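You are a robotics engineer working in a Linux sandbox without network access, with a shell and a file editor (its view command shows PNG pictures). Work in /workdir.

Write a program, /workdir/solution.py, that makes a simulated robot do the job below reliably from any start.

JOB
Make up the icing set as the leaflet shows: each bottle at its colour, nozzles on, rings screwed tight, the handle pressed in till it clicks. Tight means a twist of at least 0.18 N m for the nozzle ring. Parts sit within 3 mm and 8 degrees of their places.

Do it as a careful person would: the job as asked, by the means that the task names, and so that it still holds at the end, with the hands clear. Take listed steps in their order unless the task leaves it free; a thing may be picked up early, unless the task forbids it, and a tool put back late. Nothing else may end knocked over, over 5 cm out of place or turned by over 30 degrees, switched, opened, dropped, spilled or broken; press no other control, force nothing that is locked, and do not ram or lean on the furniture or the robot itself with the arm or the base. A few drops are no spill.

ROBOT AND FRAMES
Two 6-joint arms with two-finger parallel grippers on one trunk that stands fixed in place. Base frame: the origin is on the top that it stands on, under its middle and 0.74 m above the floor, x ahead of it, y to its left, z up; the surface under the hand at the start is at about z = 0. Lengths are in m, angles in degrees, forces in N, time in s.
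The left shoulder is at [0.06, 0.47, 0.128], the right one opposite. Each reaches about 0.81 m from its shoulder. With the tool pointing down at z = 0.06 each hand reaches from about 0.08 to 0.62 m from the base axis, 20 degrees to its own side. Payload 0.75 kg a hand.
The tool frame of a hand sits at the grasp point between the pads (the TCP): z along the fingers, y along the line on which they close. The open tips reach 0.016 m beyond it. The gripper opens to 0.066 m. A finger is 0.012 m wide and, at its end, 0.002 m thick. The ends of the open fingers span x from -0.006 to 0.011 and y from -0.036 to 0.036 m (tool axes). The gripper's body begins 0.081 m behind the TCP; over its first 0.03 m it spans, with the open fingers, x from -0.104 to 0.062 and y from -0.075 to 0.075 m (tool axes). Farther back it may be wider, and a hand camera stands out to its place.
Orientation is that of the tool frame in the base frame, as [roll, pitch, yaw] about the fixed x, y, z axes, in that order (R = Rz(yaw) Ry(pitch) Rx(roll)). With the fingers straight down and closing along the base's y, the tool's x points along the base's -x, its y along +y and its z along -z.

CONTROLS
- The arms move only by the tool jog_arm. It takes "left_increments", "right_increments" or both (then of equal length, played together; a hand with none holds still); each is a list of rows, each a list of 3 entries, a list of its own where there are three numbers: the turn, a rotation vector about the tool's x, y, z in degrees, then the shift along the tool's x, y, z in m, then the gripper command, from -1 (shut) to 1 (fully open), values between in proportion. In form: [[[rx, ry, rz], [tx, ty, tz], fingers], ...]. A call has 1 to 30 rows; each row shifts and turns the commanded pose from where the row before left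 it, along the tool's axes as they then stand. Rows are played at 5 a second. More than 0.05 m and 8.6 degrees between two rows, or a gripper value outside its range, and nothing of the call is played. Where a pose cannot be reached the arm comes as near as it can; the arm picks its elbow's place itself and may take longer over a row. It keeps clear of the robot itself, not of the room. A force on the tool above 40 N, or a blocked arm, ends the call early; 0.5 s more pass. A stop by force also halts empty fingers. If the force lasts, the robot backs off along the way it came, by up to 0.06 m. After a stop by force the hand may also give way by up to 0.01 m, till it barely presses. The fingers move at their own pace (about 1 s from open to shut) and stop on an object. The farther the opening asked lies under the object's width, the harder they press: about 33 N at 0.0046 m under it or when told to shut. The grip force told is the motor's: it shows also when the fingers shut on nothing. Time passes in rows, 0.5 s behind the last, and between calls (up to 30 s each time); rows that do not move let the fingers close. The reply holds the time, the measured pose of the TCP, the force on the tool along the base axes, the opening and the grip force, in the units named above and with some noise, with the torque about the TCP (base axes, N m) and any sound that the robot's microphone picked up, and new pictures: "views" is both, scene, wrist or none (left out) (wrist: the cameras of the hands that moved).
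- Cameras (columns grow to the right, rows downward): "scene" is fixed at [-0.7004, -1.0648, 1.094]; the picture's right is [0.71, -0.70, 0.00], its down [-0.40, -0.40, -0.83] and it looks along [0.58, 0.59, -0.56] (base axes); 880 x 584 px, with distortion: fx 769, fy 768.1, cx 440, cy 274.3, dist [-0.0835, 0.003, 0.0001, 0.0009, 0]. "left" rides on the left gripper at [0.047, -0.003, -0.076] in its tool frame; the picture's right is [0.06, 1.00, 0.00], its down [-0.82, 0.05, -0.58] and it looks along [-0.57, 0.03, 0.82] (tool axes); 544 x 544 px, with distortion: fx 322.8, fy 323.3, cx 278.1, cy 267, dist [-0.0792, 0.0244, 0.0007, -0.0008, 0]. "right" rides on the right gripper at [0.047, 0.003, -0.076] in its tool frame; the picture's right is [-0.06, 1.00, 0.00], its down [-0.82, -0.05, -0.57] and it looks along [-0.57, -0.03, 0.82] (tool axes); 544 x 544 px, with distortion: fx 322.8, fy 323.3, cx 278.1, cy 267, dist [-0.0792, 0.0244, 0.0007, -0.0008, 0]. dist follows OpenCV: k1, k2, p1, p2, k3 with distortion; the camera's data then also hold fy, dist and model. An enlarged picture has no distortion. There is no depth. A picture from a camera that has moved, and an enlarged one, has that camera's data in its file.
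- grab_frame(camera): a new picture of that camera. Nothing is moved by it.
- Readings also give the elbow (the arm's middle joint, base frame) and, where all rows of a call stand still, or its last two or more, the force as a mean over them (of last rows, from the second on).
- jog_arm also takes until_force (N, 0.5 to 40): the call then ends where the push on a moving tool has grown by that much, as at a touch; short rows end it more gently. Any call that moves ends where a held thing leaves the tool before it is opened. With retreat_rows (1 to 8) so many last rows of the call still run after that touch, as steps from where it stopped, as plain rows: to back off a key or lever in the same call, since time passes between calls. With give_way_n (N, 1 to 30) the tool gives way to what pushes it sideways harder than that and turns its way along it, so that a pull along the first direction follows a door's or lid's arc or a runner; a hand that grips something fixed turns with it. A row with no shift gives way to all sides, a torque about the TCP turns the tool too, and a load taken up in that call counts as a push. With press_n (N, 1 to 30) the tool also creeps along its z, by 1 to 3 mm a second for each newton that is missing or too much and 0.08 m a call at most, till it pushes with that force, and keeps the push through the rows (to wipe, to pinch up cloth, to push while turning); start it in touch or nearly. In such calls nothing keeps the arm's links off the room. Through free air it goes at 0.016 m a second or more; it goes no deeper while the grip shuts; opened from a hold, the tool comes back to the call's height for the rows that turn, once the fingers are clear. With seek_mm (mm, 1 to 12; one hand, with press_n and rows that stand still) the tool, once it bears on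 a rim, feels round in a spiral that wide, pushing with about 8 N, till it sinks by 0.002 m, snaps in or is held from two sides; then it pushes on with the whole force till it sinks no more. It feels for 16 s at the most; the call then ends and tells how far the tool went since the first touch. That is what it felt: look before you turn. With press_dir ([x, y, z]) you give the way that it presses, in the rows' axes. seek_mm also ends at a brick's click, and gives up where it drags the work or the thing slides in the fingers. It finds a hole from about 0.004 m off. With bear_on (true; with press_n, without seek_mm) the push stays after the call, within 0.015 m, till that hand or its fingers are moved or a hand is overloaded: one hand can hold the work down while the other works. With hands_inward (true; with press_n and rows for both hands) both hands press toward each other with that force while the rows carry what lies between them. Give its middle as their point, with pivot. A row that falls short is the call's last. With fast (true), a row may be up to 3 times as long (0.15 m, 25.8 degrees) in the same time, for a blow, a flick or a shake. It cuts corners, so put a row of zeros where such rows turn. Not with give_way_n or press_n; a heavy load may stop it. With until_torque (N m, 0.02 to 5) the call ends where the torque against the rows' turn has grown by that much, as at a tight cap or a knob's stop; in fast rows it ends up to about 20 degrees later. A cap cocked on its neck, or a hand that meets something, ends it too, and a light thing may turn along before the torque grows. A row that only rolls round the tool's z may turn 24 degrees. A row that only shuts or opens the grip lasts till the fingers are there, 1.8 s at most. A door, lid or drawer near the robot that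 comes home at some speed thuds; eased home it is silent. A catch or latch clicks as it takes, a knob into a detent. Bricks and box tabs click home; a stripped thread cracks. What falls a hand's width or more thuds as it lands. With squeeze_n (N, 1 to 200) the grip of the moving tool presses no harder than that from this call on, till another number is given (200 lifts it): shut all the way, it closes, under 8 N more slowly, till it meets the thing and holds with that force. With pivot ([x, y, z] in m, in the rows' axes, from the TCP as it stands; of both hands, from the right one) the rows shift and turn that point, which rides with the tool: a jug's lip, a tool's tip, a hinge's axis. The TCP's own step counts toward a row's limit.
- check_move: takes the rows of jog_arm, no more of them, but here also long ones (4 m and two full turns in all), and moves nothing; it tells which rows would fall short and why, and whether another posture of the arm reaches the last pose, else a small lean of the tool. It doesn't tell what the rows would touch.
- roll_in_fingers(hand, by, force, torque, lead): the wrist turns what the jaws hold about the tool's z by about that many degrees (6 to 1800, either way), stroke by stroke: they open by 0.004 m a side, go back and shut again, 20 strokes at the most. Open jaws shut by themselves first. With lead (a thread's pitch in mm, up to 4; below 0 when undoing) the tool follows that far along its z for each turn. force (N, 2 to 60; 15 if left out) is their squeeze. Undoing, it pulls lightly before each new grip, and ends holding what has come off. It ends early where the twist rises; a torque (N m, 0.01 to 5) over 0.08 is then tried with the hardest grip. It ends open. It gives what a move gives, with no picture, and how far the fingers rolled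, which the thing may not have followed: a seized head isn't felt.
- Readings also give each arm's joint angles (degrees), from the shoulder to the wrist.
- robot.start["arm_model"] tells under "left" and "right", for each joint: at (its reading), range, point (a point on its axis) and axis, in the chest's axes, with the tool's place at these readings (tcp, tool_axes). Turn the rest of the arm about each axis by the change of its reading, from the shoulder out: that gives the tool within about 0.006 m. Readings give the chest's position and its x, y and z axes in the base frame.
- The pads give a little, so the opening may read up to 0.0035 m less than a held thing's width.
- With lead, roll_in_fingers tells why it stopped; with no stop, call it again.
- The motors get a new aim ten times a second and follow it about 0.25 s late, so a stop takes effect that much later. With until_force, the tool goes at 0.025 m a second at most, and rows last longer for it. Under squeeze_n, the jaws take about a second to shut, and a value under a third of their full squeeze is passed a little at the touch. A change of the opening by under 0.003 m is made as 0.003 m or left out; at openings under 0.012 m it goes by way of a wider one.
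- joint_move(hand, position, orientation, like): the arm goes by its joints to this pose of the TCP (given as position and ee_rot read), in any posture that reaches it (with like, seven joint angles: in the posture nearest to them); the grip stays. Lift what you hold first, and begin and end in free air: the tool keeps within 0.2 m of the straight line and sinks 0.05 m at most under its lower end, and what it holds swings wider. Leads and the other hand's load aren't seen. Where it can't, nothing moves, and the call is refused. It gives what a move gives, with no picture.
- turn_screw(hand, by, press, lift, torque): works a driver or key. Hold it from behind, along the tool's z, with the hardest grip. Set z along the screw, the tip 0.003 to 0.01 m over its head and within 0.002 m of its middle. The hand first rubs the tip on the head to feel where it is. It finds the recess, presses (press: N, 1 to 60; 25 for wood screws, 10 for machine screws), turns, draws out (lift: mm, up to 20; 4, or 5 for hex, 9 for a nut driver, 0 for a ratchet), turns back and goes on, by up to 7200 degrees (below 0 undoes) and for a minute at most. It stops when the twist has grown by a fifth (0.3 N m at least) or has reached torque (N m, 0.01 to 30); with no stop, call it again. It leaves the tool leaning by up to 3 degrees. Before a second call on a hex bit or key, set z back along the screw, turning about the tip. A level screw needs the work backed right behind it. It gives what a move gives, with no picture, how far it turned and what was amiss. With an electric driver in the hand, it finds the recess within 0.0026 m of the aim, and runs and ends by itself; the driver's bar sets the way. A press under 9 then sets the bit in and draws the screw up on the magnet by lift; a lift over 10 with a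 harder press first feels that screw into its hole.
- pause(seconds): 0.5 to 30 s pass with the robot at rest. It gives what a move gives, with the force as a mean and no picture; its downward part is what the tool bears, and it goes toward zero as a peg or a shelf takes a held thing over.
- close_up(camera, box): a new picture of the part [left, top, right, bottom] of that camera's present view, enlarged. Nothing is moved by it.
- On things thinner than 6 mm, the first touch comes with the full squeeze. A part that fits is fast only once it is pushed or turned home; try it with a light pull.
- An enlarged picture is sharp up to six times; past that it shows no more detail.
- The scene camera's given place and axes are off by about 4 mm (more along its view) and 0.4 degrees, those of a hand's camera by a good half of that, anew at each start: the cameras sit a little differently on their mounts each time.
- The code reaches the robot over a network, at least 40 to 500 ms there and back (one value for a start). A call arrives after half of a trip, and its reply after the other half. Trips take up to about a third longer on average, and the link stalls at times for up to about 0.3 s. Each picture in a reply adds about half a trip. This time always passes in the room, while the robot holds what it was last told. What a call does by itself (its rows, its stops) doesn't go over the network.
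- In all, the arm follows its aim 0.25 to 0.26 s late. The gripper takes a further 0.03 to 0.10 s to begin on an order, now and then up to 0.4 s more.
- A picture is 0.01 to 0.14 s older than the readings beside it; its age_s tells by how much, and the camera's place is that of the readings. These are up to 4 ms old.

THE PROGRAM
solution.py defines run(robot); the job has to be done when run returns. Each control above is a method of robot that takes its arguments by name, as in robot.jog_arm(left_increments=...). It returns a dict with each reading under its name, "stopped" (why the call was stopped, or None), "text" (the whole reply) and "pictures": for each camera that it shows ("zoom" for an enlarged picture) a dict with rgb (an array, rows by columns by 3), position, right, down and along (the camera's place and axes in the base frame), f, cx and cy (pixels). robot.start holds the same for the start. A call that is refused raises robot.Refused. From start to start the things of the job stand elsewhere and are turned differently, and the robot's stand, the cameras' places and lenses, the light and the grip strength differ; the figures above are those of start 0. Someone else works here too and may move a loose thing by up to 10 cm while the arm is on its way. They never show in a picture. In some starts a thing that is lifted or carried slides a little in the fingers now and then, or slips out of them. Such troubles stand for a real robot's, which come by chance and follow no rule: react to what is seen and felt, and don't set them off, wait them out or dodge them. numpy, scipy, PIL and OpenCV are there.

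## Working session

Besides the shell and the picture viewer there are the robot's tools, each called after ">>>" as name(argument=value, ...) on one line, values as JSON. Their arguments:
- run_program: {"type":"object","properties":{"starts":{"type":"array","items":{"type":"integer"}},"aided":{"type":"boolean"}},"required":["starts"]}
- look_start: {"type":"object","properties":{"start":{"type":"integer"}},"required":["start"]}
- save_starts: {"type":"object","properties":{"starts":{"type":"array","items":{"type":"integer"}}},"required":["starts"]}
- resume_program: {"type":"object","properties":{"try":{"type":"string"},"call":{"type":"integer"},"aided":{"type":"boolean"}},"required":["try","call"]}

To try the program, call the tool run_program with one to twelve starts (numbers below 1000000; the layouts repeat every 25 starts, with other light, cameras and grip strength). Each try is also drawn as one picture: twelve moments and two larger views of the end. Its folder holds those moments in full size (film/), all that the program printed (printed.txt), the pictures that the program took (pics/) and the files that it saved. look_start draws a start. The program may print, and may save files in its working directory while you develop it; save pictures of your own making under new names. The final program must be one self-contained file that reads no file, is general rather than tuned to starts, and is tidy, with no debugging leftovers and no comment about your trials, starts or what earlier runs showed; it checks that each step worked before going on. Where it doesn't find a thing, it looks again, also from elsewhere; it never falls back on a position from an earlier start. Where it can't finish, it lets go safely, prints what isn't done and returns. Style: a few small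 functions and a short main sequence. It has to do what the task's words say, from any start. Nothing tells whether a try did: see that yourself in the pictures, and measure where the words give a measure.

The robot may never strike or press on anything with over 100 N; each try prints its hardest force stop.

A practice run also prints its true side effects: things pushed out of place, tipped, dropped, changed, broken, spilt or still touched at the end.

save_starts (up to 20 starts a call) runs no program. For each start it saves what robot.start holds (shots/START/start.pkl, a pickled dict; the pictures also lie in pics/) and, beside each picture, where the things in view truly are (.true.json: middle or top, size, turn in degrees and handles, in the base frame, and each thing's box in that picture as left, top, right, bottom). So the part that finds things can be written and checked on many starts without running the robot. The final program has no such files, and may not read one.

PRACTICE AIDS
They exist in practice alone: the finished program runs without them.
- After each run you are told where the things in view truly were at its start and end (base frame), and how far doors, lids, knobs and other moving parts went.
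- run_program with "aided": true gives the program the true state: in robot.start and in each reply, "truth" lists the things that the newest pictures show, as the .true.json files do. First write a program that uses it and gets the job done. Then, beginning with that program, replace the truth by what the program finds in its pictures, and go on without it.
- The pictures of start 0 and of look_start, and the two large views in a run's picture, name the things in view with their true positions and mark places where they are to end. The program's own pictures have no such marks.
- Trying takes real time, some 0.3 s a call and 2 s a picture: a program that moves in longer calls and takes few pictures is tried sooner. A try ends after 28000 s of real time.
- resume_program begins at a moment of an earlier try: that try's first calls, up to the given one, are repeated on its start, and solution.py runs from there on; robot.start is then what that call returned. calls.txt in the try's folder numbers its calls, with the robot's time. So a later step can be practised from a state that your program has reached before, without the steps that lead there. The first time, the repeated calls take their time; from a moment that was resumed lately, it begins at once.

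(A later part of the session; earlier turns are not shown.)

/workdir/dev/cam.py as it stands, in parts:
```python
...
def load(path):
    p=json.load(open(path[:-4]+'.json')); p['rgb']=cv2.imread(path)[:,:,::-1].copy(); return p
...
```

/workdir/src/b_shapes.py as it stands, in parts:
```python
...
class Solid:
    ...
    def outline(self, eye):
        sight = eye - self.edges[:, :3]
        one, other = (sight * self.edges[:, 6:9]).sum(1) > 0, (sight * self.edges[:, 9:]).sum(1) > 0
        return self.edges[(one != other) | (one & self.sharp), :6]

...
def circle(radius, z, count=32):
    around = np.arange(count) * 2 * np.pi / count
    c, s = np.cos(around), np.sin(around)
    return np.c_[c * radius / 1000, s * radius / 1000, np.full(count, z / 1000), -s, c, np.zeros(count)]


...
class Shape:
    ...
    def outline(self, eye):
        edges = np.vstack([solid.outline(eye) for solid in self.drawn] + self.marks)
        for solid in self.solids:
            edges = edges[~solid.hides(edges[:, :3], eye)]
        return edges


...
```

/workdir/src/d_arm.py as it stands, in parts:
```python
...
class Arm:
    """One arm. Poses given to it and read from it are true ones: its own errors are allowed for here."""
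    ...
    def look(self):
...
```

```bash
cd /workdir && cat src/c_view.py src/d_arm.py dev/x_survey.py dev/rec.py
```

```text
# ---------------------------------------------------------------- pictures

FINGER = np.array([[8, -1.5, 17.5], [-7.5, -1.5, 17.5], [-17, -1.5, -60], [8, 5, 17.5], [20, 45, -40], [20, 45, -60]]) / 1000
PALETTE = {"wood": (0.33, 0.5), "plain": (0.03, 0.06), "yellow": (0.22, 1.2), "green": (-0.45, 0.65),
           "blue": (-0.4, -0.38), "pink": (0.5, -0.02)}


def sample(image, pixels, mode=cv2.INTER_LINEAR):
    grid = np.clip(pixels, -9, 9999).astype(np.float32).reshape(len(pixels), -1, 2) if pixels.size else None
    values = np.zeros(0) if grid is None else cv2.remap(image, grid, None, mode, borderMode=cv2.BORDER_REPLICATE)
    return values.reshape(pixels.shape[:-1] + image.shape[2:])


class View:
    """A picture, its camera's pose, and which of its pixels the fingers leave free."""

    def __init__(self, picture, pose):
        self.pose = pose
        self.log = cv2.GaussianBlur(np.log(np.float32(picture["rgb"]) + 20), (0, 0), 0.7)
        self.tone = np.log(cv2.GaussianBlur(np.float32(picture["rgb"]), (0, 0), 1.0) + 8)
        self.focal = np.array([picture["f"], picture.get("fy", picture["f"])])
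        self.centre = np.array([picture["cx"], picture["cy"]])
        self.dist = np.array(picture.get("dist", np.zeros(5)), float)
        self.free = np.pad(np.ones(np.array(self.log.shape[:2]) - 6, np.uint8), 3)

    def project(self, points, pose=None):
        local = apply(inv(self.pose if pose is None else pose), points)
        x, y = np.moveaxis(local[..., :2] / np.maximum(local[..., 2:], 0.003), -1, 0)
        k1, k2, p1, p2, k3 = self.dist
        r2 = np.minimum(x * x + y * y, 2)
        scale = 1 + r2 * (k1 + r2 * (k2 + r2 * k3)) + 2 * np.clip(p1 * y + p2 * x, -0.01, 0.01)
        return np.stack([x * scale + p2 * r2, y * scale + p1 * r2], -1) * self.focal + self.centre

    def rays(self, pixels):
        flat = cv2.undistortPoints(((pixels - self.centre) / self.focal).reshape(-1, 1, 2), np.eye(3), self.dist)[:, 0]
        return unit(np.c_[flat, np.ones(len(flat))]) @ self.pose[:3, :3].T

    def on_level(self, pixels, z):
        rays = self.rays(pixels)
        return self.pose[:3, 3] + rays * (z - self.pose[2, 3]) / np.minimum(rays[:, 2:], -0.01)

    def blot(self, mask, points, rim=0):
        """Clear the mask where the convex body with these corners shows."""
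        points = points[apply(inv(self.pose), points)[:, 2] > 0.003]
        if len(points) > 2:
            hull = cv2.convexHull(np.int32(np.clip(self.project(points), -9999, 9999).round()))
            cv2.fillConvexPoly(mask, hull, 0)
            cv2.polylines(mask, [hull], True, 0, 2 * rim + 1)

    def without(self, things, rim=2):
        mask = self.free.copy()
        for thing in things:
            for solid in thing.shape.solids:
                self.blot(mask, apply(thing.pose, solid.corners), rim)
        return mask

    def outline(self, shape, pose, mask):
        """The shape's visible edge points, their pixels and the edges' normals in the picture."""
        edges = shape.outline((inv(pose) @ self.pose)[:3, 3])
        pixels = self.project(apply(pose, edges[:, :3]))
        along = unit(self.project(apply(pose, edges[:, :3] + 1e-4 * edges[:, 3:])) - pixels)
        shown = sample(mask, pixels) > 0
        return edges[shown, :3], pixels[shown], np.c_[along[shown, 1], -along[shown, 0]]

    def nearest_edges(self, pixels, normals, reach, mask):
        """How far along each normal the best edge lies, and how strong it is."""
        steps = np.arange(-reach - 1, reach + 1.1, 0.5)
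        probes = pixels[:, None] + normals[:, None] * steps[:, None]
        profile = sample(self.log, probes)
        slope = norm(profile[:, 2:] - profile[:, :-2], axis=-1) * sample(mask, probes)[:, 1:-1]
        before, here, after, steps = slope[:, :-2], slope[:, 1:-1], slope[:, 2:], steps[2:-2]
        merit = (here > before) * (here >= after) * (np.minimum(here, 0.1) + 0.1 * here)
        best = np.arange(len(pixels)), (merit * np.exp(-0.5 * (steps / reach) ** 2)).argmax(1)
        between = (after - before)[best] / np.maximum((2 * here - before - after)[best], 1e-6)
        return steps[best[1]] + 0.25 * np.clip(between, -1, 1), here[best]

    def fit(self, shape, pose, slack, mask, frame=None, reach=8):
        """Fit the outline to the picture; slack is how far the shape may shift and turn in the frame.

        Gives the pose, the share of the outline that lies on edges, and those matches."""
        frame = shift(*apply(pose, shape.middle)) if frame is None else frame
        local, change = inv(frame) @ pose, np.zeros(6)
        for span in (reach, reach, (reach + 2) // 2, 3, 2, 2):
            points, pixels, normals = self.outline(shape, frame @ step(change * slack) @ local, mask)
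            if len(points) < 20:
                return pose, 0.0, None
            offsets, strength = self.nearest_edges(pixels, normals, span, mask)
            moved = [self.project(apply(frame @ step((change + bit) * slack) @ local, points)) for bit in np.eye(6) * 1e-3]
            rates, more = ((np.array(moved) - pixels) * normals).sum(-1).T * 1e3, np.zeros(6)
            for width in np.geomspace(span, span / 4, 6):
                weighted = rates.T * np.clip(strength / 0.06 - 0.3, 0, 1) / (1 + ((offsets - rates @ more) / width) ** 2) ** 2
                more = np.linalg.solve(weighted @ rates + np.eye(6), weighted @ offsets - change)
            change += more
        good = (abs(offsets - rates @ more) < 1) & (strength > 0.03)
        matches = points[good], (pixels + normals * offsets[:, None])[good], normals[good]
        return frame @ step(change * slack) @ local, good.mean(), matches

    def search(self, shape, poses, reach, mask):
        """Slide each pose's outline over the picture; gives the poses where they fit best, the best first."""
        if not hasattr(self, "slopes"):
            smooth = cv2.GaussianBlur(self.log, (0, 0), 1.3)
            self.slopes = [cv2.Sobel(smooth, -1, a, 1 - a) * self.free[..., None] / 8 for a in (1, 0)]
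        slides, found = np.mgrid[-reach:reach + 1:2, -reach:reach + 1:2].reshape(2, -1).T, []
        for pose in poses:
            points, pixels, normals = self.outline(shape, pose, mask)
            if len(points) >= 20:
                few = slice(None, None, len(points) // 100 + 1)
                probes = pixels[None, few] + slides[:, None]
                across = sum(sample(self.slopes[i], probes) * normals[few, i:i + 1] for i in (0, 1))
                score = np.minimum(norm(across, axis=-1), 0.06).mean(1) * len(points) / (len(points) + 20)
                was, now = self.rays(pixels.mean(0) + np.array([[0, 0], slides[score.argmax()]]))
                swing = nudged(self.pose, np.r_[0, 0, 0, np.degrees(np.cross(was, now))]) @ inv(self.pose)
                found.append((score.max(), pose, swing @ pose))
        return sorted(found, key=lambda entry: -entry[0])


def camera_pose(picture):
    axes = Rotation.from_matrix(np.transpose([picture["right"], picture["down"], picture["along"]]))
    return shift(*picture["position"]) @ turn(*axes.as_rotvec(degrees=True))


# ---------------------------------------------------------------- arms

OPEN = 0.066
STRETCH = 0.596
ERROR_SIZES = np.r_[1.5, 1.5, 1.5, 3, 3, 3, 1, 1, 4, [0.003] * 3, [0.3] * 3]


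class Arm:
    """One arm. Poses given to it and read from it are true ones: its own errors are allowed for here."""

    def __init__(self, robot, side):
        self.robot, self.side, self.reply = robot, side, robot.start
        model = robot.start["arm_model"][side]
        joints = np.array([model["point"][1], model["point"][3], model["point"][5], model["tcp"]])
        self.shoulder = joints[0] + robot.start["chest position"]
        self.lengths = norm(np.diff(joints, axis=0), axis=1)
        self.sign = np.sign(self.shoulder[1])
        self.mount = inv(self.reading) @ camera_pose(robot.start["pictures"][side])
        self.errors = np.zeros(15)
        self.aim, self.goal, self.trim, self.opening = self.reading, self.reading, np.zeros(6), OPEN

    @property
    def reading(self):
        roll, pitch, yaw = self.reply[self.side + "_ee_rot"]
        return shift(*self.reply[self.side + "_position"]) @ turn(z=yaw) @ turn(y=pitch) @ turn(x=roll)

    @property
    def pose(self):
        return self.corrected(self.reading, self.errors)

    @property
    def width(self):
        return self.reply[self.side + "_width"]

    def links(self, joints):
        """The poses of elbow, wrist and tool."""
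        elbow = shift(*self.shoulder) @ turn(z=joints[0]) @ turn(y=joints[1]) @ shift(z=self.lengths[0])
        wrist = elbow @ turn(y=joints[2]) @ shift(z=self.lengths[1]) @ turn(z=joints[3])
        return elbow, wrist, wrist @ turn(y=joints[4]) @ turn(z=joints[5]) @ shift(z=self.lengths[2])

    def to_wrist(self, pose):
        return pose[:3, 3] - self.lengths[2] * pose[:3, 2] - self.shoulder

    def joints(self, pose):
        wrist, (upper, fore, _) = self.to_wrist(pose), self.lengths
        bend = np.arccos(np.clip((wrist @ wrist - upper ** 2 - fore ** 2) / (2 * upper * fore), -1, 1))
        pitch = bearing([wrist[2], norm(wrist[:2])]) - bearing([upper + fore * np.cos(bend), fore * np.sin(bend)])
        hand = inv(turn(z=bearing(wrist)) @ turn(y=pitch + np.degrees(bend))) @ pose
        return np.array([bearing(wrist), pitch, np.degrees(bend), bearing(hand[:2, 2]),
                         bearing([hand[2, 2], norm(hand[:2, 2])]), bearing([-hand[2, 0], hand[2, 1]])])

    def corrected(self, pose, errors):
        """The pose with these errors added: the joints' offsets and their sag under the arm's weight."""
        joints = self.joints(pose)
        elbow, wrist, tool = self.links(joints)
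        weight = apply(tool, [0, 0, -0.11])
        hinges = (self.shoulder, elbow[:3, 1]), (elbow[:3, 3], elbow[:3, 1]), (wrist[:3, 3], wrist[:3, 2]), (wrist[:3, 3], wrist[:3, 1])
        levers = np.array([(weight - point)[0] * axis[1] - (weight - point)[1] * axis[0] for point, axis in hinges])
        return self.links(joints + errors[:6] + np.r_[0, levers * errors[[6, 7, 8, 8]], 0])[2] @ inv(tool) @ pose

    def reading_for(self, pose):
        reading = self.corrected(pose, -self.errors)
        return nudged(reading, gap(self.corrected(reading, self.errors), pose))

    def camera(self, reading, errors):
        return self.corrected(reading, errors) @ self.mount @ step(errors[9:])

    def reaches(self, pose):
        reading = self.reading_for(pose)
        _, pitch, bend, roll, wrist, spin = self.joints(reading)
        return (norm(self.to_wrist(reading)) < STRETCH and pitch < 78 and bend < 158 and abs(roll) < 110
                and 15 < wrist < 122 and abs(spin) < 168)

    def within_reach(self, pose, pivot=None):
        """The pose, tipped about the pivot toward the shoulder as far as is needed to reach it."""
        pivot = pose[:3, 3] if pivot is None else pivot
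        tip = shift(*pivot) @ turn(*unit(np.cross(pivot - self.shoulder, [0, 0, 1]))) @ shift(*-pivot)
        for _ in range(80):
            if norm(self.to_wrist(self.reading_for(pose))) < STRETCH:
                break
            pose = tip @ pose
        return pose

    def line(self, start, end, pace):
        """Poses along a straight line, turning the way that the joints allow."""
        first, last = self.joints(start), self.joints(end)
        count = int(max(norm(end[:3, 3] - start[:3, 3]) / pace, abs(last - first).max() / 7)) + 1
        poses = []
        for share in np.arange(1, count) / count:
            pose = self.links(first + (last - first) * share)[2]
            pose[:3, 3] = start[:3, 3] + (end[:3, 3] - start[:3, 3]) * share
            poses.append(self.within_reach(pose))
        return poses + [end]

    def play(self, poses, **options):
        """Take the tool through these poses. False if it was stopped on the way."""
        rows = []
        for pose in poses:
            aim = nudged(self.reading_for(pose), self.trim)
            whole = gap(self.aim, aim)
            count = int(max(norm(whole[:3]) / 0.045, norm(whole[3:]) / 8.4)) + 1
            for _ in range(count):
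                row = inv(self.aim) @ nudged(self.aim, whole / count)
                rows.append([turn_of(row).tolist(), row[:3, 3].tolist(), 2 * self.opening / OPEN - 1])
                self.aim = nudged(self.aim, whole / count)
        self.goal = poses[-1]
        for first in range(0, len(rows), 30):
            self.reply = self.robot.jog_arm(**{self.side + "_increments": rows[first:first + 30]}, **options)
            if self.reply["stopped"]:
                self.aim, self.goal, self.trim = self.reading, self.pose, np.zeros(6)
                return False
        return True

    def move(self, *targets, pace=0.035, **options):
        poses = [self.goal]
        for target in targets:
            poses += self.line(poses[-1], target, pace)
        return self.play(poses[1:] + poses[-1:], **options)

    def look(self):
        picture = self.robot.grab_frame(camera=self.side)["pictures"][self.side]
        view = View(picture, np.eye(4))
        view.arm, view.reading = self, camera_pose(picture) @ inv(self.mount)
        view.pose = self.camera(view.reading, self.errors)
        for sign in (1, -1):
            finger = (FINGER + [0, self.width / 2, 0]) * [1, sign, 1]
            view.blot(view.free, apply(self.corrected(view.reading, self.errors), finger))
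        return view

    def vantage(self, point, heading, lean, distance):
        """A pose from which the hand's camera sees the point clear of the fingers."""
        pose = shift(*point) @ downward(heading, lean) @ shift(*np.array([0.26, 0, -0.97]) * distance - self.mount[:3, 3])
        return self.within_reach(pose, np.array(point))


def run(robot):
    c = np.array([t for t in robot.start['truth'] if t['name'] == 'icing caddy'][0]['centre'])
    L, R = Arm(robot, 'left'), Arm(robot, 'right')
    park = lambda a: a.move(shift(0.28, 0.56 * a.sign, 0.3) @ downward(0))
    park(R)
    for a in (L, R):
        s = a.sign
        for x, y, h, lean in ((.47, .16, 0, 0), (.27, .12, -20, -12), (.1, .14, -90, -5), (.14, .3, -130, -12), (.27, .42, 0, -12), (.45, .44, 0, -5)):
            T = a.vantage([x, y * s, 0], h * s, lean, .38); note(T[:3, 3] * 100, a.reaches(T)); a.move(T); a.look()
        home = bearing(c - a.shoulder)
        for h, lean, d in ((0, 20, .33), (70, 5, .3), (130, -20, .28), (0, -10, .28), (-60, 10, .3), (-120, -25, .29)):
            T = a.vantage(c, home + h * s, lean, d); note(T[:3, 3] * 100, a.reaches(T)); a.move(T); a.look()
            note(gap(a.aim, a.reading) * [1000, 1000, 1000, 1, 1, 1], a.reply['stopped'])
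        park(a)
    r = robot.grab_frame(camera='scene'); note(r.keys())


# ======== dev recorder
import pickle, time as _time, traceback
class _Rec:
    def __init__(s, robot):
        s._r = robot; s.start = robot.start; s.Refused = robot.Refused; s.log = [('start', {}, s._strip(robot.start))]
    def _strip(s, r):
        return {k: ({c: {a: b for a, b in p.items() if a != 'rgb'} for c, p in v.items()} if k == 'pictures' else v) for k, v in r.items()}
    def __getattr__(s, name):
        def call(**kw):
            try: r = getattr(s._r, name)(**kw)
            except s.Refused as e:
                s.log.append((name, kw, str(e))); raise
            s.log.append((name, kw, s._strip(r))); return r
        return call
_run = run
_NOTES = []
def note(*a):
    np.set_printoptions(precision=1, suppress=True, linewidth=200)
    _NOTES.append(f"[{len(_R.log)-1}] " + " ".join(f"{x:.3g}" if isinstance(x, float) else str(x) for x in a))
def run(robot):
    global _R
    _R = _Rec(robot); t = _time.time()
    try: _run(_R)
    finally:
        pickle.dump(_R.log, open('log.pkl', 'wb')); open('notes.txt', 'w').write("\n".join(_NOTES) + "\n")
        print('real', round(_time.time() - t), 'cpu', round(_time.process_time()))
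```

>>> run_program(starts=[1,3,11,17,21,0], aided=true)

```text
start 1: the program ran to its end; ended at 94 s after 53 calls; force stops 0; side effects: none; picture: runs/010_start1/film.png
truly, at the start (base frame, m): icing caddy middle [0.344, -0.106, 0.031], turned -96.0 degrees; pink icing bottle middle [0.41, -0.424, 0.049], turned 55.0 degrees; star nozzle middle [0.185, -0.04, 0.016], turned 55.0 degrees; yellow icing bottle middle [0.411, 0.108, 0.049], turned -26.0 degrees; star nozzle middle [0.277, 0.145, 0.016], turned 122.0 degrees; blue icing bottle middle [0.433, -0.321, 0.049], turned 40.0 degrees; star nozzle middle [0.342, 0.051, 0.016], turned -125.0 degrees; green icing bottle middle [0.571, 0.151, 0.049], turned -146.0 degrees; star nozzle middle [0.419, 0.041, 0.016], turned 54.0 degrees; nozzle ring middle [0.099, -0.21, 0.009], turned 176.0 degrees; nozzle ring middle [0.177, -0.258, 0.009], turned -95.0 degrees; nozzle ring middle [0.295, -0.274, 0.009], turned 7.0 degrees; nozzle ring middle [0.174, -0.329, 0.009], turned -9.0 degrees; caddy handle middle [0.401, 0.278, 0.012], turned 65.0 degrees; handle block middle [0.28, 0.24, 0.014], turned -90.0 degrees; icing set leaflet middle [0.619, -0.138, 0.133], turned -80.0 degrees
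truly, at the end (base frame, m): icing caddy middle [0.344, -0.106, 0.031], turned -96.0 degrees; pink icing bottle middle [0.41, -0.424, 0.049], turned 55.0 degrees; star nozzle middle [0.185, -0.04, 0.016], turned 55.0 degrees; yellow icing bottle middle [0.411, 0.108, 0.049], turned -26.0 degrees; star nozzle middle [0.277, 0.145, 0.016], turned 122.0 degrees; blue icing bottle middle [0.433, -0.321, 0.049], turned 40.0 degrees; star nozzle middle [0.342, 0.051, 0.016], turned -125.0 degrees; green icing bottle middle [0.571, 0.151, 0.049], turned -146.0 degrees; star nozzle middle [0.419, 0.041, 0.016], turned 54.0 degrees; nozzle ring middle [0.099, -0.21, 0.009], turned 176.0 degrees; nozzle ring middle [0.177, -0.258, 0.009], turned -95.0 degrees; nozzle ring middle [0.295, -0.274, 0.009], turned 7.0 degrees; nozzle ring middle [0.174, -0.329, 0.009], turned -9.0 degrees; caddy handle middle [0.401, 0.278, 0.012], turned 65.0 degrees; handle block middle [0.28, 0.24, 0.014], turned -90.0 degrees
real 78 cpu 1

start 3: the program ran to its end; ended at 111 s after 54 calls; force stops 0; side effects: none; picture: runs/010_start3/film.png
truly, at the start (base frame, m): icing caddy middle [0.208, 0.045, 0.031], turned 79.0 degrees; pink icing bottle middle [0.345, -0.269, 0.049], turned 61.0 degrees; star nozzle middle [0.063, 0.154, 0.016], turned 66.0 degrees; yellow icing bottle middle [0.273, 0.213, 0.049], turned 59.0 degrees; star nozzle middle [0.051, 0.285, 0.016], turned -9.0 degrees; blue icing bottle middle [0.363, -0.146, 0.049], turned -53.0 degrees; star nozzle middle [0.139, 0.21, 0.016], turned -49.0 degrees; green icing bottle middle [0.31, 0.344, 0.049], turned -74.0 degrees; star nozzle middle [0.108, 0.257, 0.016], turned 25.0 degrees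; nozzle ring middle [0.171, -0.174, 0.009], turned -6.0 degrees; nozzle ring middle [0.045, -0.211, 0.009], turned -95.0 degrees; nozzle ring middle [0.168, -0.114, 0.009], turned 33.0 degrees; nozzle ring middle [0.126, -0.305, 0.009], turned -4.0 degrees; caddy handle middle [0.224, 0.404, 0.074], turned -86.0 degrees; icing set leaflet middle [0.531, 0.112, 0.133], turned -87.0 degrees; handle block middle [0.224, 0.404, 0.014], turned -86.0 degrees
truly, at the end (base frame, m): icing caddy middle [0.208, 0.045, 0.031], turned 79.0 degrees; pink icing bottle middle [0.345, -0.269, 0.049], turned 61.0 degrees; star nozzle middle [0.063, 0.154, 0.016], turned 66.0 degrees; yellow icing bottle middle [0.273, 0.213, 0.049], turned 59.0 degrees; star nozzle middle [0.051, 0.285, 0.016], turned -9.0 degrees; blue icing bottle middle [0.363, -0.146, 0.049], turned -53.0 degrees; star nozzle middle [0.139, 0.21, 0.016], turned -49.0 degrees; green icing bottle middle [0.31, 0.344, 0.049], turned -74.0 degrees; star nozzle middle [0.108, 0.257, 0.016], turned 25.0 degrees; nozzle ring middle [0.171, -0.174, 0.009], turned -6.0 degrees; nozzle ring middle [0.045, -0.211, 0.009], turned -95.0 degrees; nozzle ring middle [0.168, -0.114, 0.009], turned 33.0 degrees; nozzle ring middle [0.126, -0.305, 0.009], turned -4.0 degrees; caddy handle middle [0.224, 0.404, 0.074], turned -86.0 degrees; handle block middle [0.224, 0.404, 0.014], turned -86.0 degrees
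real 89 cpu 1

start 11: the program ran to its end; ended at 106 s after 54 calls; force stops 0; side effects: none; picture: runs/010_start11/film.png
truly, at the start (base frame, m): icing caddy middle [0.35, 0.056, 0.031], turned -86.0 degrees; pink icing bottle middle [0.417, -0.267, 0.049], turned -84.0 degrees; star nozzle middle [0.164, 0.157, 0.016], turned 69.0 degrees; yellow icing bottle middle [0.46, 0.257, 0.049], turned 178.0 degrees; star nozzle middle [0.183, 0.233, 0.016], turned -173.0 degrees; blue icing bottle middle [0.42, -0.135, 0.049], turned -40.0 degrees; star nozzle middle [0.445, 0.194, 0.016], turned 137.0 degrees; green icing bottle middle [0.387, 0.237, 0.049], turned 176.0 degrees; star nozzle middle [0.241, 0.277, 0.016], turned 43.0 degrees; nozzle ring middle [0.216, -0.161, 0.009], turned -49.0 degrees; nozzle ring middle [0.137, -0.131, 0.009], turned 41.0 degrees; nozzle ring middle [0.152, -0.06, 0.009], turned 30.0 degrees; nozzle ring middle [0.193, -0.244, 0.009], turned -16.0 degrees; caddy handle middle [0.282, 0.428, 0.074], turned -119.0 degrees; handle block middle [0.282, 0.428, 0.014], turned -119.0 degrees; icing set leaflet middle [0.629, -0.025, 0.133], turned -91.0 degrees
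truly, at the end (base frame, m): icing caddy middle [0.35, 0.056, 0.031], turned -86.0 degrees; pink icing bottle middle [0.417, -0.267, 0.049], turned -84.0 degrees; star nozzle middle [0.164, 0.157, 0.016], turned 69.0 degrees; yellow icing bottle middle [0.46, 0.257, 0.049], turned 178.0 degrees; star nozzle middle [0.183, 0.233, 0.016], turned -173.0 degrees; blue icing bottle middle [0.42, -0.135, 0.049], turned -40.0 degrees; star nozzle middle [0.445, 0.194, 0.016], turned 137.0 degrees; green icing bottle middle [0.387, 0.237, 0.049], turned 176.0 degrees; star nozzle middle [0.241, 0.277, 0.016], turned 43.0 degrees; nozzle ring middle [0.216, -0.161, 0.009], turned -49.0 degrees; nozzle ring middle [0.137, -0.131, 0.009], turned 41.0 degrees; nozzle ring middle [0.152, -0.06, 0.009], turned 30.0 degrees; nozzle ring middle [0.193, -0.244, 0.009], turned -16.0 degrees; caddy handle middle [0.282, 0.428, 0.074], turned -119.0 degrees; handle block middle [0.282, 0.428, 0.014], turned -119.0 degrees
real 81 cpu 1

start 17: the program ran to its end; ended at 104 s after 54 calls; force stops 0; side effects: none; picture: runs/010_start17/film.png
truly, at the start (base frame, m): icing caddy middle [0.249, 0.144, 0.031], turned -90.0 degrees; pink icing bottle middle [0.343, -0.141, 0.049], turned 116.0 degrees; star nozzle middle [0.202, 0.284, 0.016], turned -103.0 degrees; yellow icing bottle middle [0.354, 0.308, 0.049], turned -12.0 degrees; star nozzle middle [0.078, 0.346, 0.016], turned 91.0 degrees; blue icing bottle middle [0.347, -0.002, 0.049], turned 50.0 degrees; star nozzle middle [0.38, 0.239, 0.016], turned 94.0 degrees; green icing bottle middle [0.429, 0.41, 0.049], turned 110.0 degrees; star nozzle middle [0.285, 0.359, 0.016], turned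 -94.0 degrees; nozzle ring middle [0.148, -0.123, 0.009], turned -53.0 degrees; nozzle ring middle [0.164, -0.204, 0.009], turned -65.0 degrees; nozzle ring middle [0.257, -0.028, 0.009], turned -28.0 degrees; nozzle ring middle [0.264, -0.128, 0.009], turned -131.0 degrees; caddy handle middle [0.259, 0.531, 0.012], turned -169.0 degrees; icing set leaflet middle [0.535, 0.031, 0.133], turned -94.0 degrees; handle block middle [0.23, 0.44, 0.014], turned -90.0 degrees
truly, at the end (base frame, m): icing caddy middle [0.249, 0.144, 0.031], turned -90.0 degrees; pink icing bottle middle [0.343, -0.141, 0.049], turned 116.0 degrees; star nozzle middle [0.202, 0.284, 0.016], turned -103.0 degrees; yellow icing bottle middle [0.354, 0.308, 0.049], turned -12.0 degrees; star nozzle middle [0.078, 0.346, 0.016], turned 91.0 degrees; blue icing bottle middle [0.347, -0.002, 0.049], turned 50.0 degrees; star nozzle middle [0.38, 0.239, 0.016], turned 94.0 degrees; green icing bottle middle [0.429, 0.41, 0.049], turned 110.0 degrees; star nozzle middle [0.285, 0.359, 0.016], turned -94.0 degrees; nozzle ring middle [0.148, -0.123, 0.009], turned -53.0 degrees; nozzle ring middle [0.164, -0.204, 0.009], turned -65.0 degrees; nozzle ring middle [0.257, -0.028, 0.009], turned -28.0 degrees; nozzle ring middle [0.264, -0.128, 0.009], turned -131.0 degrees; caddy handle middle [0.259, 0.531, 0.012], turned -169.0 degrees; handle block middle [0.23, 0.44, 0.014], turned -90.0 degrees
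real 83 cpu 1

start 21: the program ran to its end; ended at 102 s after 54 calls; force stops 0; side effects: none; picture: runs/010_start21/film.png
truly, at the start (base frame, m): icing caddy middle [0.377, 0.007, 0.031], turned 0.0 degrees; pink icing bottle middle [0.429, -0.292, 0.049], turned 157.0 degrees; star nozzle middle [0.189, 0.025, 0.016], turned 114.0 degrees; yellow icing bottle middle [0.33, 0.203, 0.049], turned 162.0 degrees; star nozzle middle [0.192, 0.291, 0.016], turned 13.0 degrees; blue icing bottle middle [0.381, -0.179, 0.049], turned -13.0 degrees; star nozzle middle [0.332, 0.139, 0.016], turned -59.0 degrees; green icing bottle middle [0.439, 0.22, 0.049], turned 45.0 degrees; star nozzle middle [0.182, 0.173, 0.016], turned -11.0 degrees; nozzle ring middle [0.186, -0.044, 0.009], turned 140.0 degrees; nozzle ring middle [0.309, -0.266, 0.009], turned -100.0 degrees; caddy handle middle [0.332, 0.322, 0.012], turned 76.0 degrees; handle block middle [0.28, 0.34, 0.014], turned -90.0 degrees; icing set leaflet middle [0.61, 0.057, 0.133], turned -84.0 degrees
truly, at the end (base frame, m): icing caddy middle [0.377, 0.007, 0.031], turned 0.0 degrees; pink icing bottle middle [0.429, -0.292, 0.049], turned 157.0 degrees; star nozzle middle [0.189, 0.025, 0.016], turned 114.0 degrees; yellow icing bottle middle [0.33, 0.203, 0.049], turned 162.0 degrees; star nozzle middle [0.192, 0.291, 0.016], turned 13.0 degrees; blue icing bottle middle [0.381, -0.179, 0.049], turned -13.0 degrees; star nozzle middle [0.332, 0.139, 0.016], turned -59.0 degrees; green icing bottle middle [0.439, 0.22, 0.049], turned 45.0 degrees; star nozzle middle [0.182, 0.173, 0.016], turned -11.0 degrees; nozzle ring middle [0.186, -0.044, 0.009], turned 140.0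 degrees; nozzle ring middle [0.172, -0.253, 0.009], turned 86.0 degrees; nozzle ring middle [0.186, -0.142, 0.009], turned -99.0 degrees; nozzle ring middle [0.309, -0.266, 0.009], turned -100.0 degrees; caddy handle middle [0.332, 0.322, 0.012], turned 76.0 degrees; handle block middle [0.28, 0.34, 0.014], turned -90.0 degrees
real 80 cpu 1

start 0: the program ran to its end; ended at 100 s after 54 calls; force stops 0; side effects: none; picture: runs/010_start0/film.png
truly, at the start (base frame, m): icing caddy middle [0.335, -0.05, 0.031], turned -13.0 degrees; pink icing bottle middle [0.443, -0.365, 0.049], turned -24.0 degrees; star nozzle middle [0.117, 0.038, 0.016], turned -155.0 degrees; yellow icing bottle middle [0.401, 0.175, 0.049], turned 19.0 degrees; star nozzle middle [0.082, 0.082, 0.016], turned -176.0 degrees; blue icing bottle middle [0.451, -0.266, 0.049], turned 81.0 degrees; star nozzle middle [0.324, 0.129, 0.016], turned -48.0 degrees; green icing bottle middle [0.409, 0.294, 0.049], turned 37.0 degrees; star nozzle middle [0.303, 0.21, 0.016], turned 64.0 degrees; nozzle ring middle [0.162, -0.119, 0.009], turned 58.0 degrees; nozzle ring middle [0.232, -0.288, 0.009], turned -106.0 degrees; nozzle ring middle [0.366, -0.209, 0.009], turned -74.0 degrees; nozzle ring middle [0.183, -0.219, 0.009], turned 116.0 degrees; caddy handle middle [0.125, 0.255, 0.012], turned 32.0 degrees; handle block middle [0.139, 0.215, 0.014], turned -99.0 degrees; icing set leaflet middle [0.614, 0.016, 0.133], turned -94.0 degrees
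truly, at the end (base frame, m): icing caddy middle [0.335, -0.05, 0.031], turned -13.0 degrees; pink icing bottle middle [0.443, -0.365, 0.049], turned -24.0 degrees; star nozzle middle [0.117, 0.038, 0.016], turned -155.0 degrees; yellow icing bottle middle [0.401, 0.175, 0.049], turned 19.0 degrees; star nozzle middle [0.082, 0.082, 0.016], turned -176.0 degrees; blue icing bottle middle [0.451, -0.266, 0.049], turned 81.0 degrees; star nozzle middle [0.324, 0.129, 0.016], turned -48.0 degrees; green icing bottle middle [0.409, 0.294, 0.049], turned 37.0 degrees; star nozzle middle [0.303, 0.21, 0.016], turned 64.0 degrees; nozzle ring middle [0.162, -0.119, 0.009], turned 58.0 degrees; nozzle ring middle [0.232, -0.288, 0.009], turned -106.0 degrees; nozzle ring middle [0.366, -0.209, 0.009], turned -74.0 degrees; nozzle ring middle [0.183, -0.219, 0.009], turned 116.0 degrees; caddy handle middle [0.125, 0.255, 0.012], turned 32.0 degrees
real 81 cpu 1
```

```bash
cd /workdir && ls runs/010_start1 runs/010_start1/pics | head -80 && cat runs/010_start1/notes.txt && cat dev/mont.py dev/cam.py dev/truth.py
```

```text
runs/010_start1:
calls.txt
film
film.png
log.pkl
notes.txt
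pics
printed.txt
solution.py

runs/010_start1/pics:
000_left.json
000_left.png
000_right.json
000_right.png
000_scene.json
000_scene.png
003_left.json
003_left.png
006_left.json
006_left.png
008_left.json
008_left.png
011_left.json
011_left.png
013_left.json
013_left.png
016_left.json
016_left.png
018_left.json
018_left.png
021_left.json
021_left.png
023_left.json
023_left.png
026_left.json
026_left.png
028_left.json
028_left.png
031_left.json
031_left.png
037_right.json
037_right.png
039_right.json
039_right.png
042_right.json
042_right.png
044_right.json
044_right.png
047_right.json
047_right.png
049_right.json
049_right.png
051_right.json
051_right.png
054_right.json
054_right.png
056_right.json
056_right.png
059_right.json
059_right.png
061_right.json
061_right.png
064_right.json
064_right.png
067_scene.json
067_scene.png
[1] [41.6 16.3 29.3] True
[3] [27.9 11.9 29.8] True
[5] [10.3 16.8 29.7] True
[7] [13.6 29.2 29.8] True
[9] [27.9 42.3 29.8] True
[11] [42.2 44.3 29.7] True
[13] [29.2  0.4 24.7] True
[15] [-3.3  3.8  0.8  0.3 -0.2 -0. ] None
[15] [26.9 -6.  23.1] True
[17] [-0.2  1.8  1.9  0.  -0.1 -0.1] None
[17] [34.6 -4.3 21.9] True
[19] [-0.1 -0.1 -0.1 -0.  -0.3 -0.3] None
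[19] [31.3 -3.8 21.5] True
[21] [ 0.2 -0.1 -0.2 -0.   0.1  0.2] None
[21] [36.6 -1.2 22.6] True
[23] [ -0.3  -1.5 -10.8   1.    0.3   0. ] None
[23] [27.1 -7.7 22.4] True
[25] [-1.2  0.4  1.6 -0.1  0.   0.1] None
[27] [ 41.8 -16.3  29.3] True
[29] [ 28.  -12.   29.7] True
[31] [ 10.3 -16.7  29.6] True
[33] [ 13.6 -29.1  29.7] True
[35] [ 28.  -42.3  29.7] True
[37] [ 42.3 -44.3  29.6] True
[39] [ 27.2 -20.3  24.7] True
[41] [ 1.6 -0.2 -2.3 -0.4  0.2 -0.3] None
[41] [29.5 -9.3 24.2] True
[43] [-1.2 -1.8 -1.5 -0.2 -0.   0.4] None
[43] [ 35.  -14.8  22.4] True
[45] [ 1.7  0.9 -5.6 -0.8  0.3  0.4] None
[45] [ 35.1 -10.2  22.8] True
[47] [ 0.4 -0.9 -0.5 -0.1 -0.1 -0. ] None
[47] [ 37.3 -16.8  23.7] True
[49] [ 2.   1.3 -7.  -1.   0.6  0.1] None
[49] [28.5 -9.5 22.9] True
[51] [ 0.1  1.7 -6.5 -1.   0.2 -0.1] None
[53] dict_keys(['stopped', 'text', 'taken', 'truth', 'pictures'])
import sys, cv2, numpy as np
def mont(ims, cols, out, scale=1):
    ims=[cv2.imread(i) if isinstance(i,str) else i for i in ims]
    h=max(i.shape[0] for i in ims); w=max(i.shape[1] for i in ims)
    ims=[np.pad(i,((0,h-i.shape[0]),(0,w-i.shape[1]),(0,0))) for i in ims]
    while len(ims)%cols: ims.append(np.zeros_like(ims[0]))
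    m=np.vstack([np.hstack(ims[i:i+cols]) for i in range(0,len(ims),cols)])
    if scale!=1: m=cv2.resize(m,None,fx=scale,fy=scale,interpolation=cv2.INTER_AREA if scale<1 else cv2.INTER_CUBIC)
    cv2.imwrite(out,m)
if __name__=='__main__':
    mont(sys.argv[4:],int(sys.argv[2]),sys.argv[1],float(sys.argv[3]))
import json, numpy as np, cv2
from kin import *
def load(path):
    p=json.load(open(path[:-4]+'.json')); p['rgb']=cv2.imread(path)[:,:,::-1].copy(); return p
def campose(p): return pose(Rot.from_matrix(np.array([p['right'],p['down'],p['along']]).T).as_matrix(),p['position'])
def KD(p): return np.array([[p['f'],0,p['cx']],[0,p.get('fy',p['f']),p['cy']],[0,0,1.]]),np.array(p.get('dist',np.zeros(5)),float)
def proj(p,X,T=None):
    T=inv(campose(p)) if T is None else T
    c=np.atleast_2d(X)@T[:3,:3].T+T[:3,3]
    return cv2.projectPoints(c,np.zeros(3),np.zeros(3),*KD(p))[0][:,0]
def rz(a): return rot([0,0,np.radians(a)])
import json
def things(s):
    T=json.load(open(f'/workdir/shots/{s%25}/pics/000_scene.true.json'))['things']
    return T
```

```bash
cd /workdir && python3 dev/mont.py /tmp/m.png 6 0.6 $(ls runs/010_start1/pics/0*_{left,right}.png | grep -v 000_)
```

```text
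(no output)
```

View /tmp/m.png

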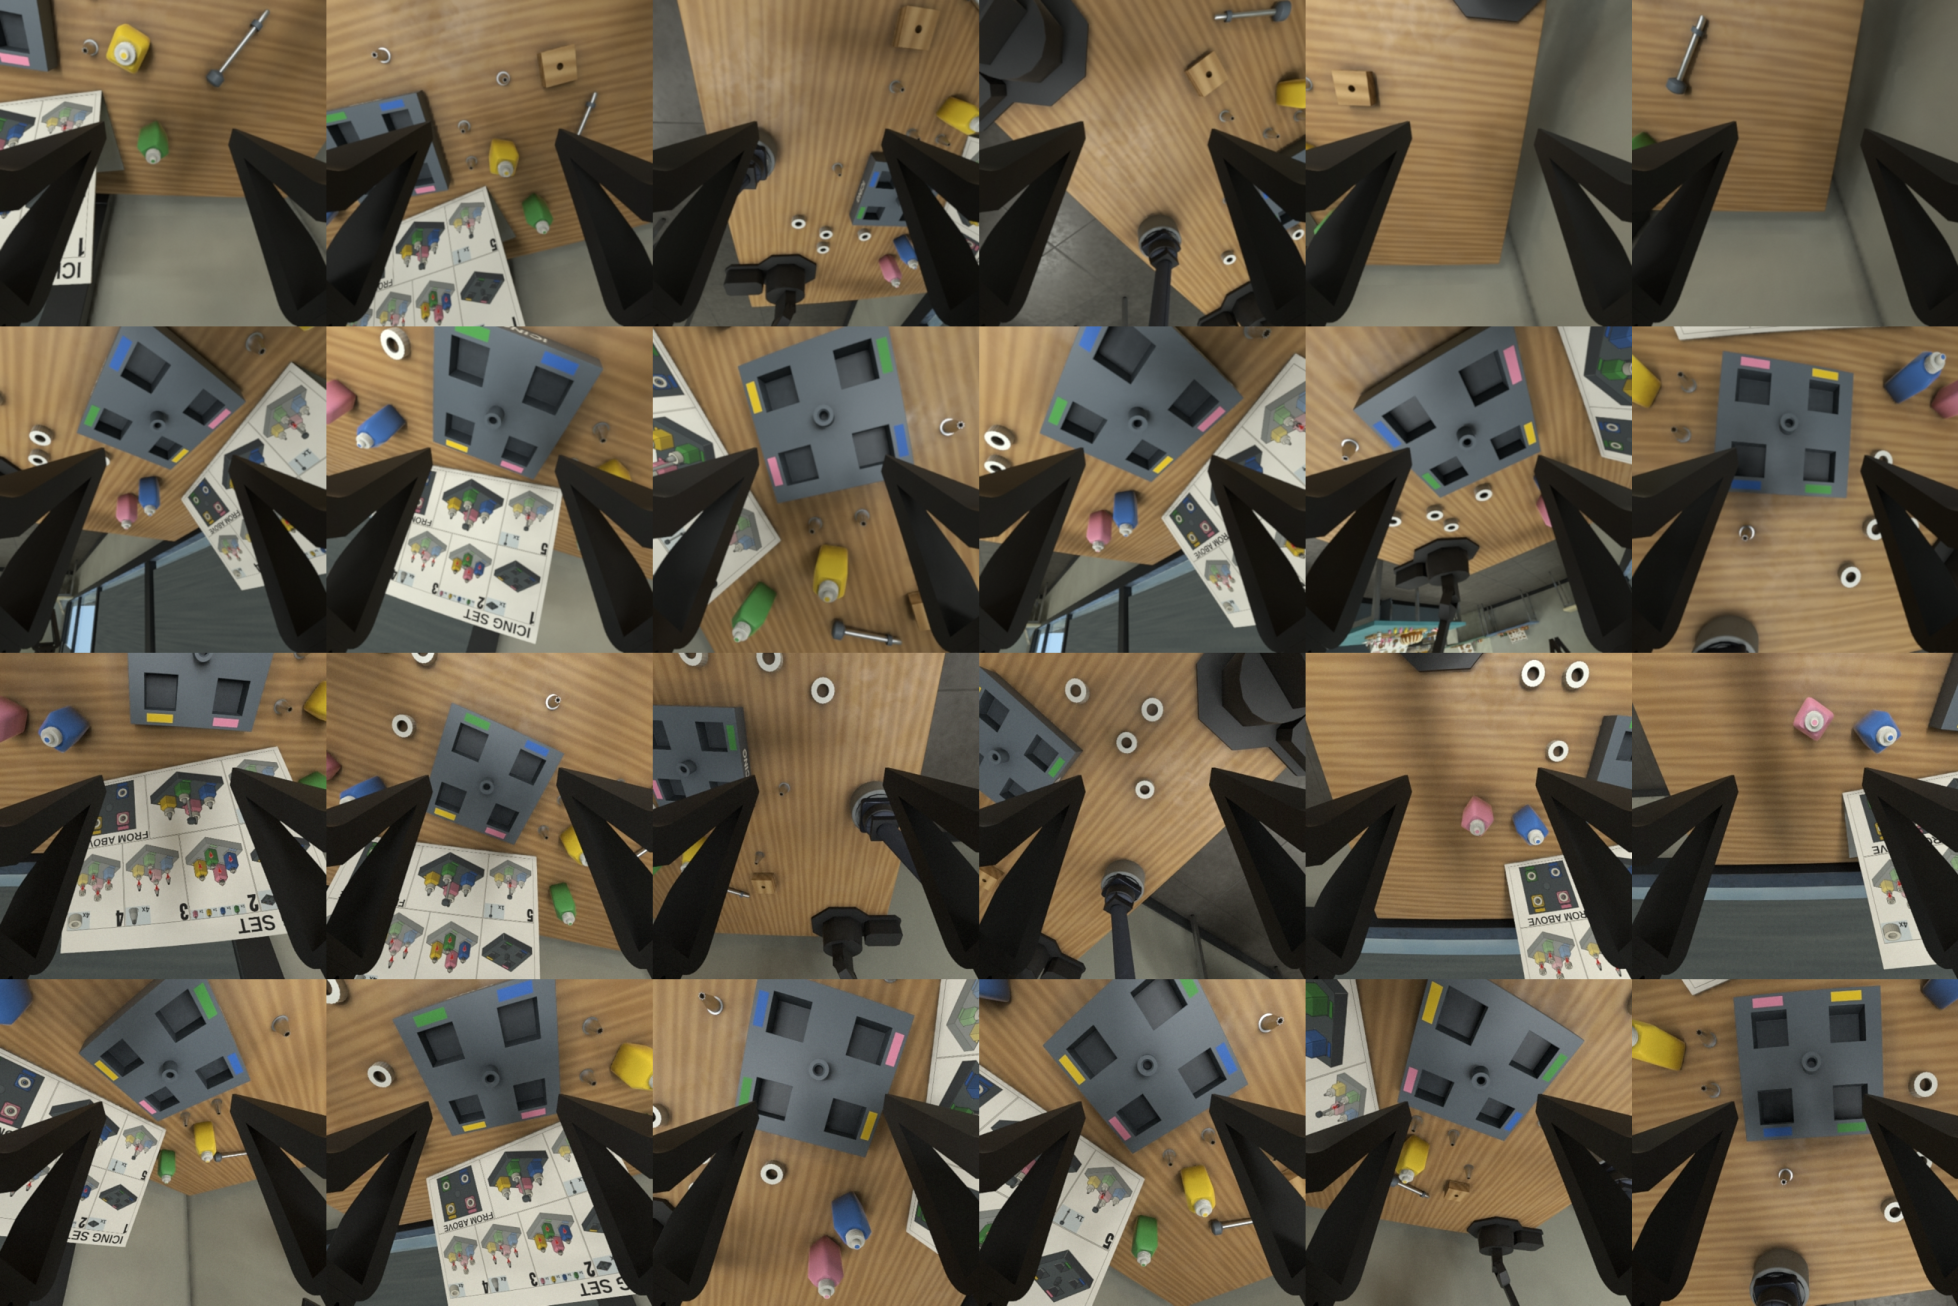

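```bash
cd /workdir && cat > dev/off.py <<'EOF'
"""offline helpers: exec src, replay runs"""
import glob, pickle, json, sys, os, time
sys.path.insert(0,'/workdir/dev')
for f in sorted(glob.glob('/workdir/src/*.py')): exec(compile(open(f).read(), f, 'exec'))
from mont import mont
np.set_printoptions(precision=1, suppress=True, linewidth=200)
def note(*a): print(*[f"{x:.3g}" if isinstance(x,float) else x for x in a])
def loadpic(path):
    p=json.load(open(path[:-4]+'.json')); p['rgb']=cv2.imread(path)[:,:,::-1].copy(); return p
def loadlog(run):
    log=pickle.load(open(f'/workdir/runs/{run}/log.pkl','rb'))
    files={}
    for f in sorted(glob.glob(f'/workdir/runs/{run}/pics/*.png'), key=lambda f:int(os.path.basename(f).split('_')[0])):
        files.setdefault(os.path.basename(f)[:-4].split('_')[1],[]).append(f)
    for name,kw,r in log:
        if isinstance(r,dict):
            for c,p in r.get('pictures',{}).items():
                p['file']=files[c].pop(0) if files.get(c) else None
    return log
def withrgb(r):
    r=dict(r); r['pictures']={c:dict(p,rgb=cv2.imread(p['file'])[:,:,::-1].copy()) for c,p in r.get('pictures',{}).items()}; return r
class Fake:
    class Refused(Exception): pass
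    def __init__(s,run): s.log=loadlog(run); s.start=withrgb(s.log[0][2]); s.next=None
    def grab_frame(s,camera): return withrgb(s.next)
def allviews(run, only=None):
    R=Fake(run); arms={k:Arm(R,k) for k in ('left','right')}; out=[]
    for i,(name,kw,r) in enumerate(R.log[1:],1):
        if not isinstance(r,dict): continue
        if name=='grab_frame' and kw['camera'] in arms:
            if only is not None and i not in only: continue
            R.next=r; v=arms[kw['camera']].look(); v.file=r['pictures'][kw['camera']]['file']; v.call=i; out.append(v)
        else:
            for a in arms.values():
                if a.side+'_position' in r: a.reply=r
    return R,arms,out
def truth(s):
    return json.load(open('/workdir/dev/truth.json'))[str(s%25)]
def draw(v,items,img=None,z=1):
    img=cv2.imread(v.file) if img is None else img
    if z!=1: img=cv2.resize(img,None,fx=z,fy=z,interpolation=cv2.INTER_CUBIC)
    for sh,pose,col in items:
        for p in v.outline(sh,pose,v.free)[1]:
            q=np.int32(((p+.5)*z-.5).round()); cv2.circle(img,(int(q[0]),int(q[1])),0 if z<3 else 1,col,-1)
    return img
EOF
python3 - <<'EOF'
import json,glob,numpy as np
out={}
for s in range(25):
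    L=[]
    for f in sorted(glob.glob(f'/workdir/shots/{s}/pics/*.true.json')):
        for t in json.load(open(f))['things']:
            k=t.get('middle',t.get('centre'))
            if not any(u['name']==t['name'] and np.allclose(u['centre'],k,atol=.003) for u in L): L.append(dict(t,centre=k))
    out[s]=L; print(s,len(L),end='; ')
json.dump(out,open('/workdir/dev/truth.json','w')); print(out[0][0])
EOF
cat runs/010_start1/pics/003_left.json; head -c 600 runs/010_start1/calls.txt
```

```text
0 16; 1 16; 2 16; 3 16; 4 16; 5 16; 6 16; 7 16; 8 16; 9 16; 10 16; 11 16; 12 16; 13 16; 14 16; 15 16; 16 15; 17 16; 18 16; 19 16; 20 16; 21 14; 22 16; 23 16; 24 16; {'name': 'icing caddy', 'centre': [0.335, -0.05, 0.031], 'size': [0.196, 0.196, 0.062], 'yaw': -13.0, 'tilt': 0, 'foot_top_z': [0.0, 0.062], 'box': [-6, -16, 235, 243]}
{"position": [0.3739, 0.158, 0.3627], "right": [-0.0638, 0.998, 0.007], "down": [0.8247, 0.0487, 0.5634], "along": [0.5619, 0.0417, -0.8262], "f": 322.8, "cx": 278.1, "cy": 267.0, "fy": 323.3, "dist": [-0.0792, 0.0244, 0.0007, -0.0008, 0], "model": "radial", "age_s": 0.041}1 2.6 s jog_arm
2 4.4 s jog_arm
3 4.4 s grab_frame
4 6.2 s jog_arm
5 6.3 s grab_frame
6 9.9 s jog_arm
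7 10.0 s grab_frame
8 12.2 s jog_arm
9 12.3 s grab_frame
10 17.1 s jog_arm
11 17.1 s grab_frame
12 19.0 s jog_arm
13 19.0 s grab_frame
14 22.7 s jog_arm
15 22.7 s grab_frame
16 25.8 s jog_arm
17 25.8 s grab_frame
18 29.6 s jog_arm
19 29.7 s grab_frame
20 34.1 s jog_arm
21 34.2 s grab_frame
22 37.0 s jog_arm
23 37.1 s grab_frame
24 40.4 s jog_arm
25 40.5 s grab_frame
26 47.1 s jog_arm
27 49.5 s jog_arm
28 52.9 s jog_arm
29 53.0 s grab_frame
30 54.8 s jog_arm
31 54.8 s grab_frame
32 58.5 s jog_a
```

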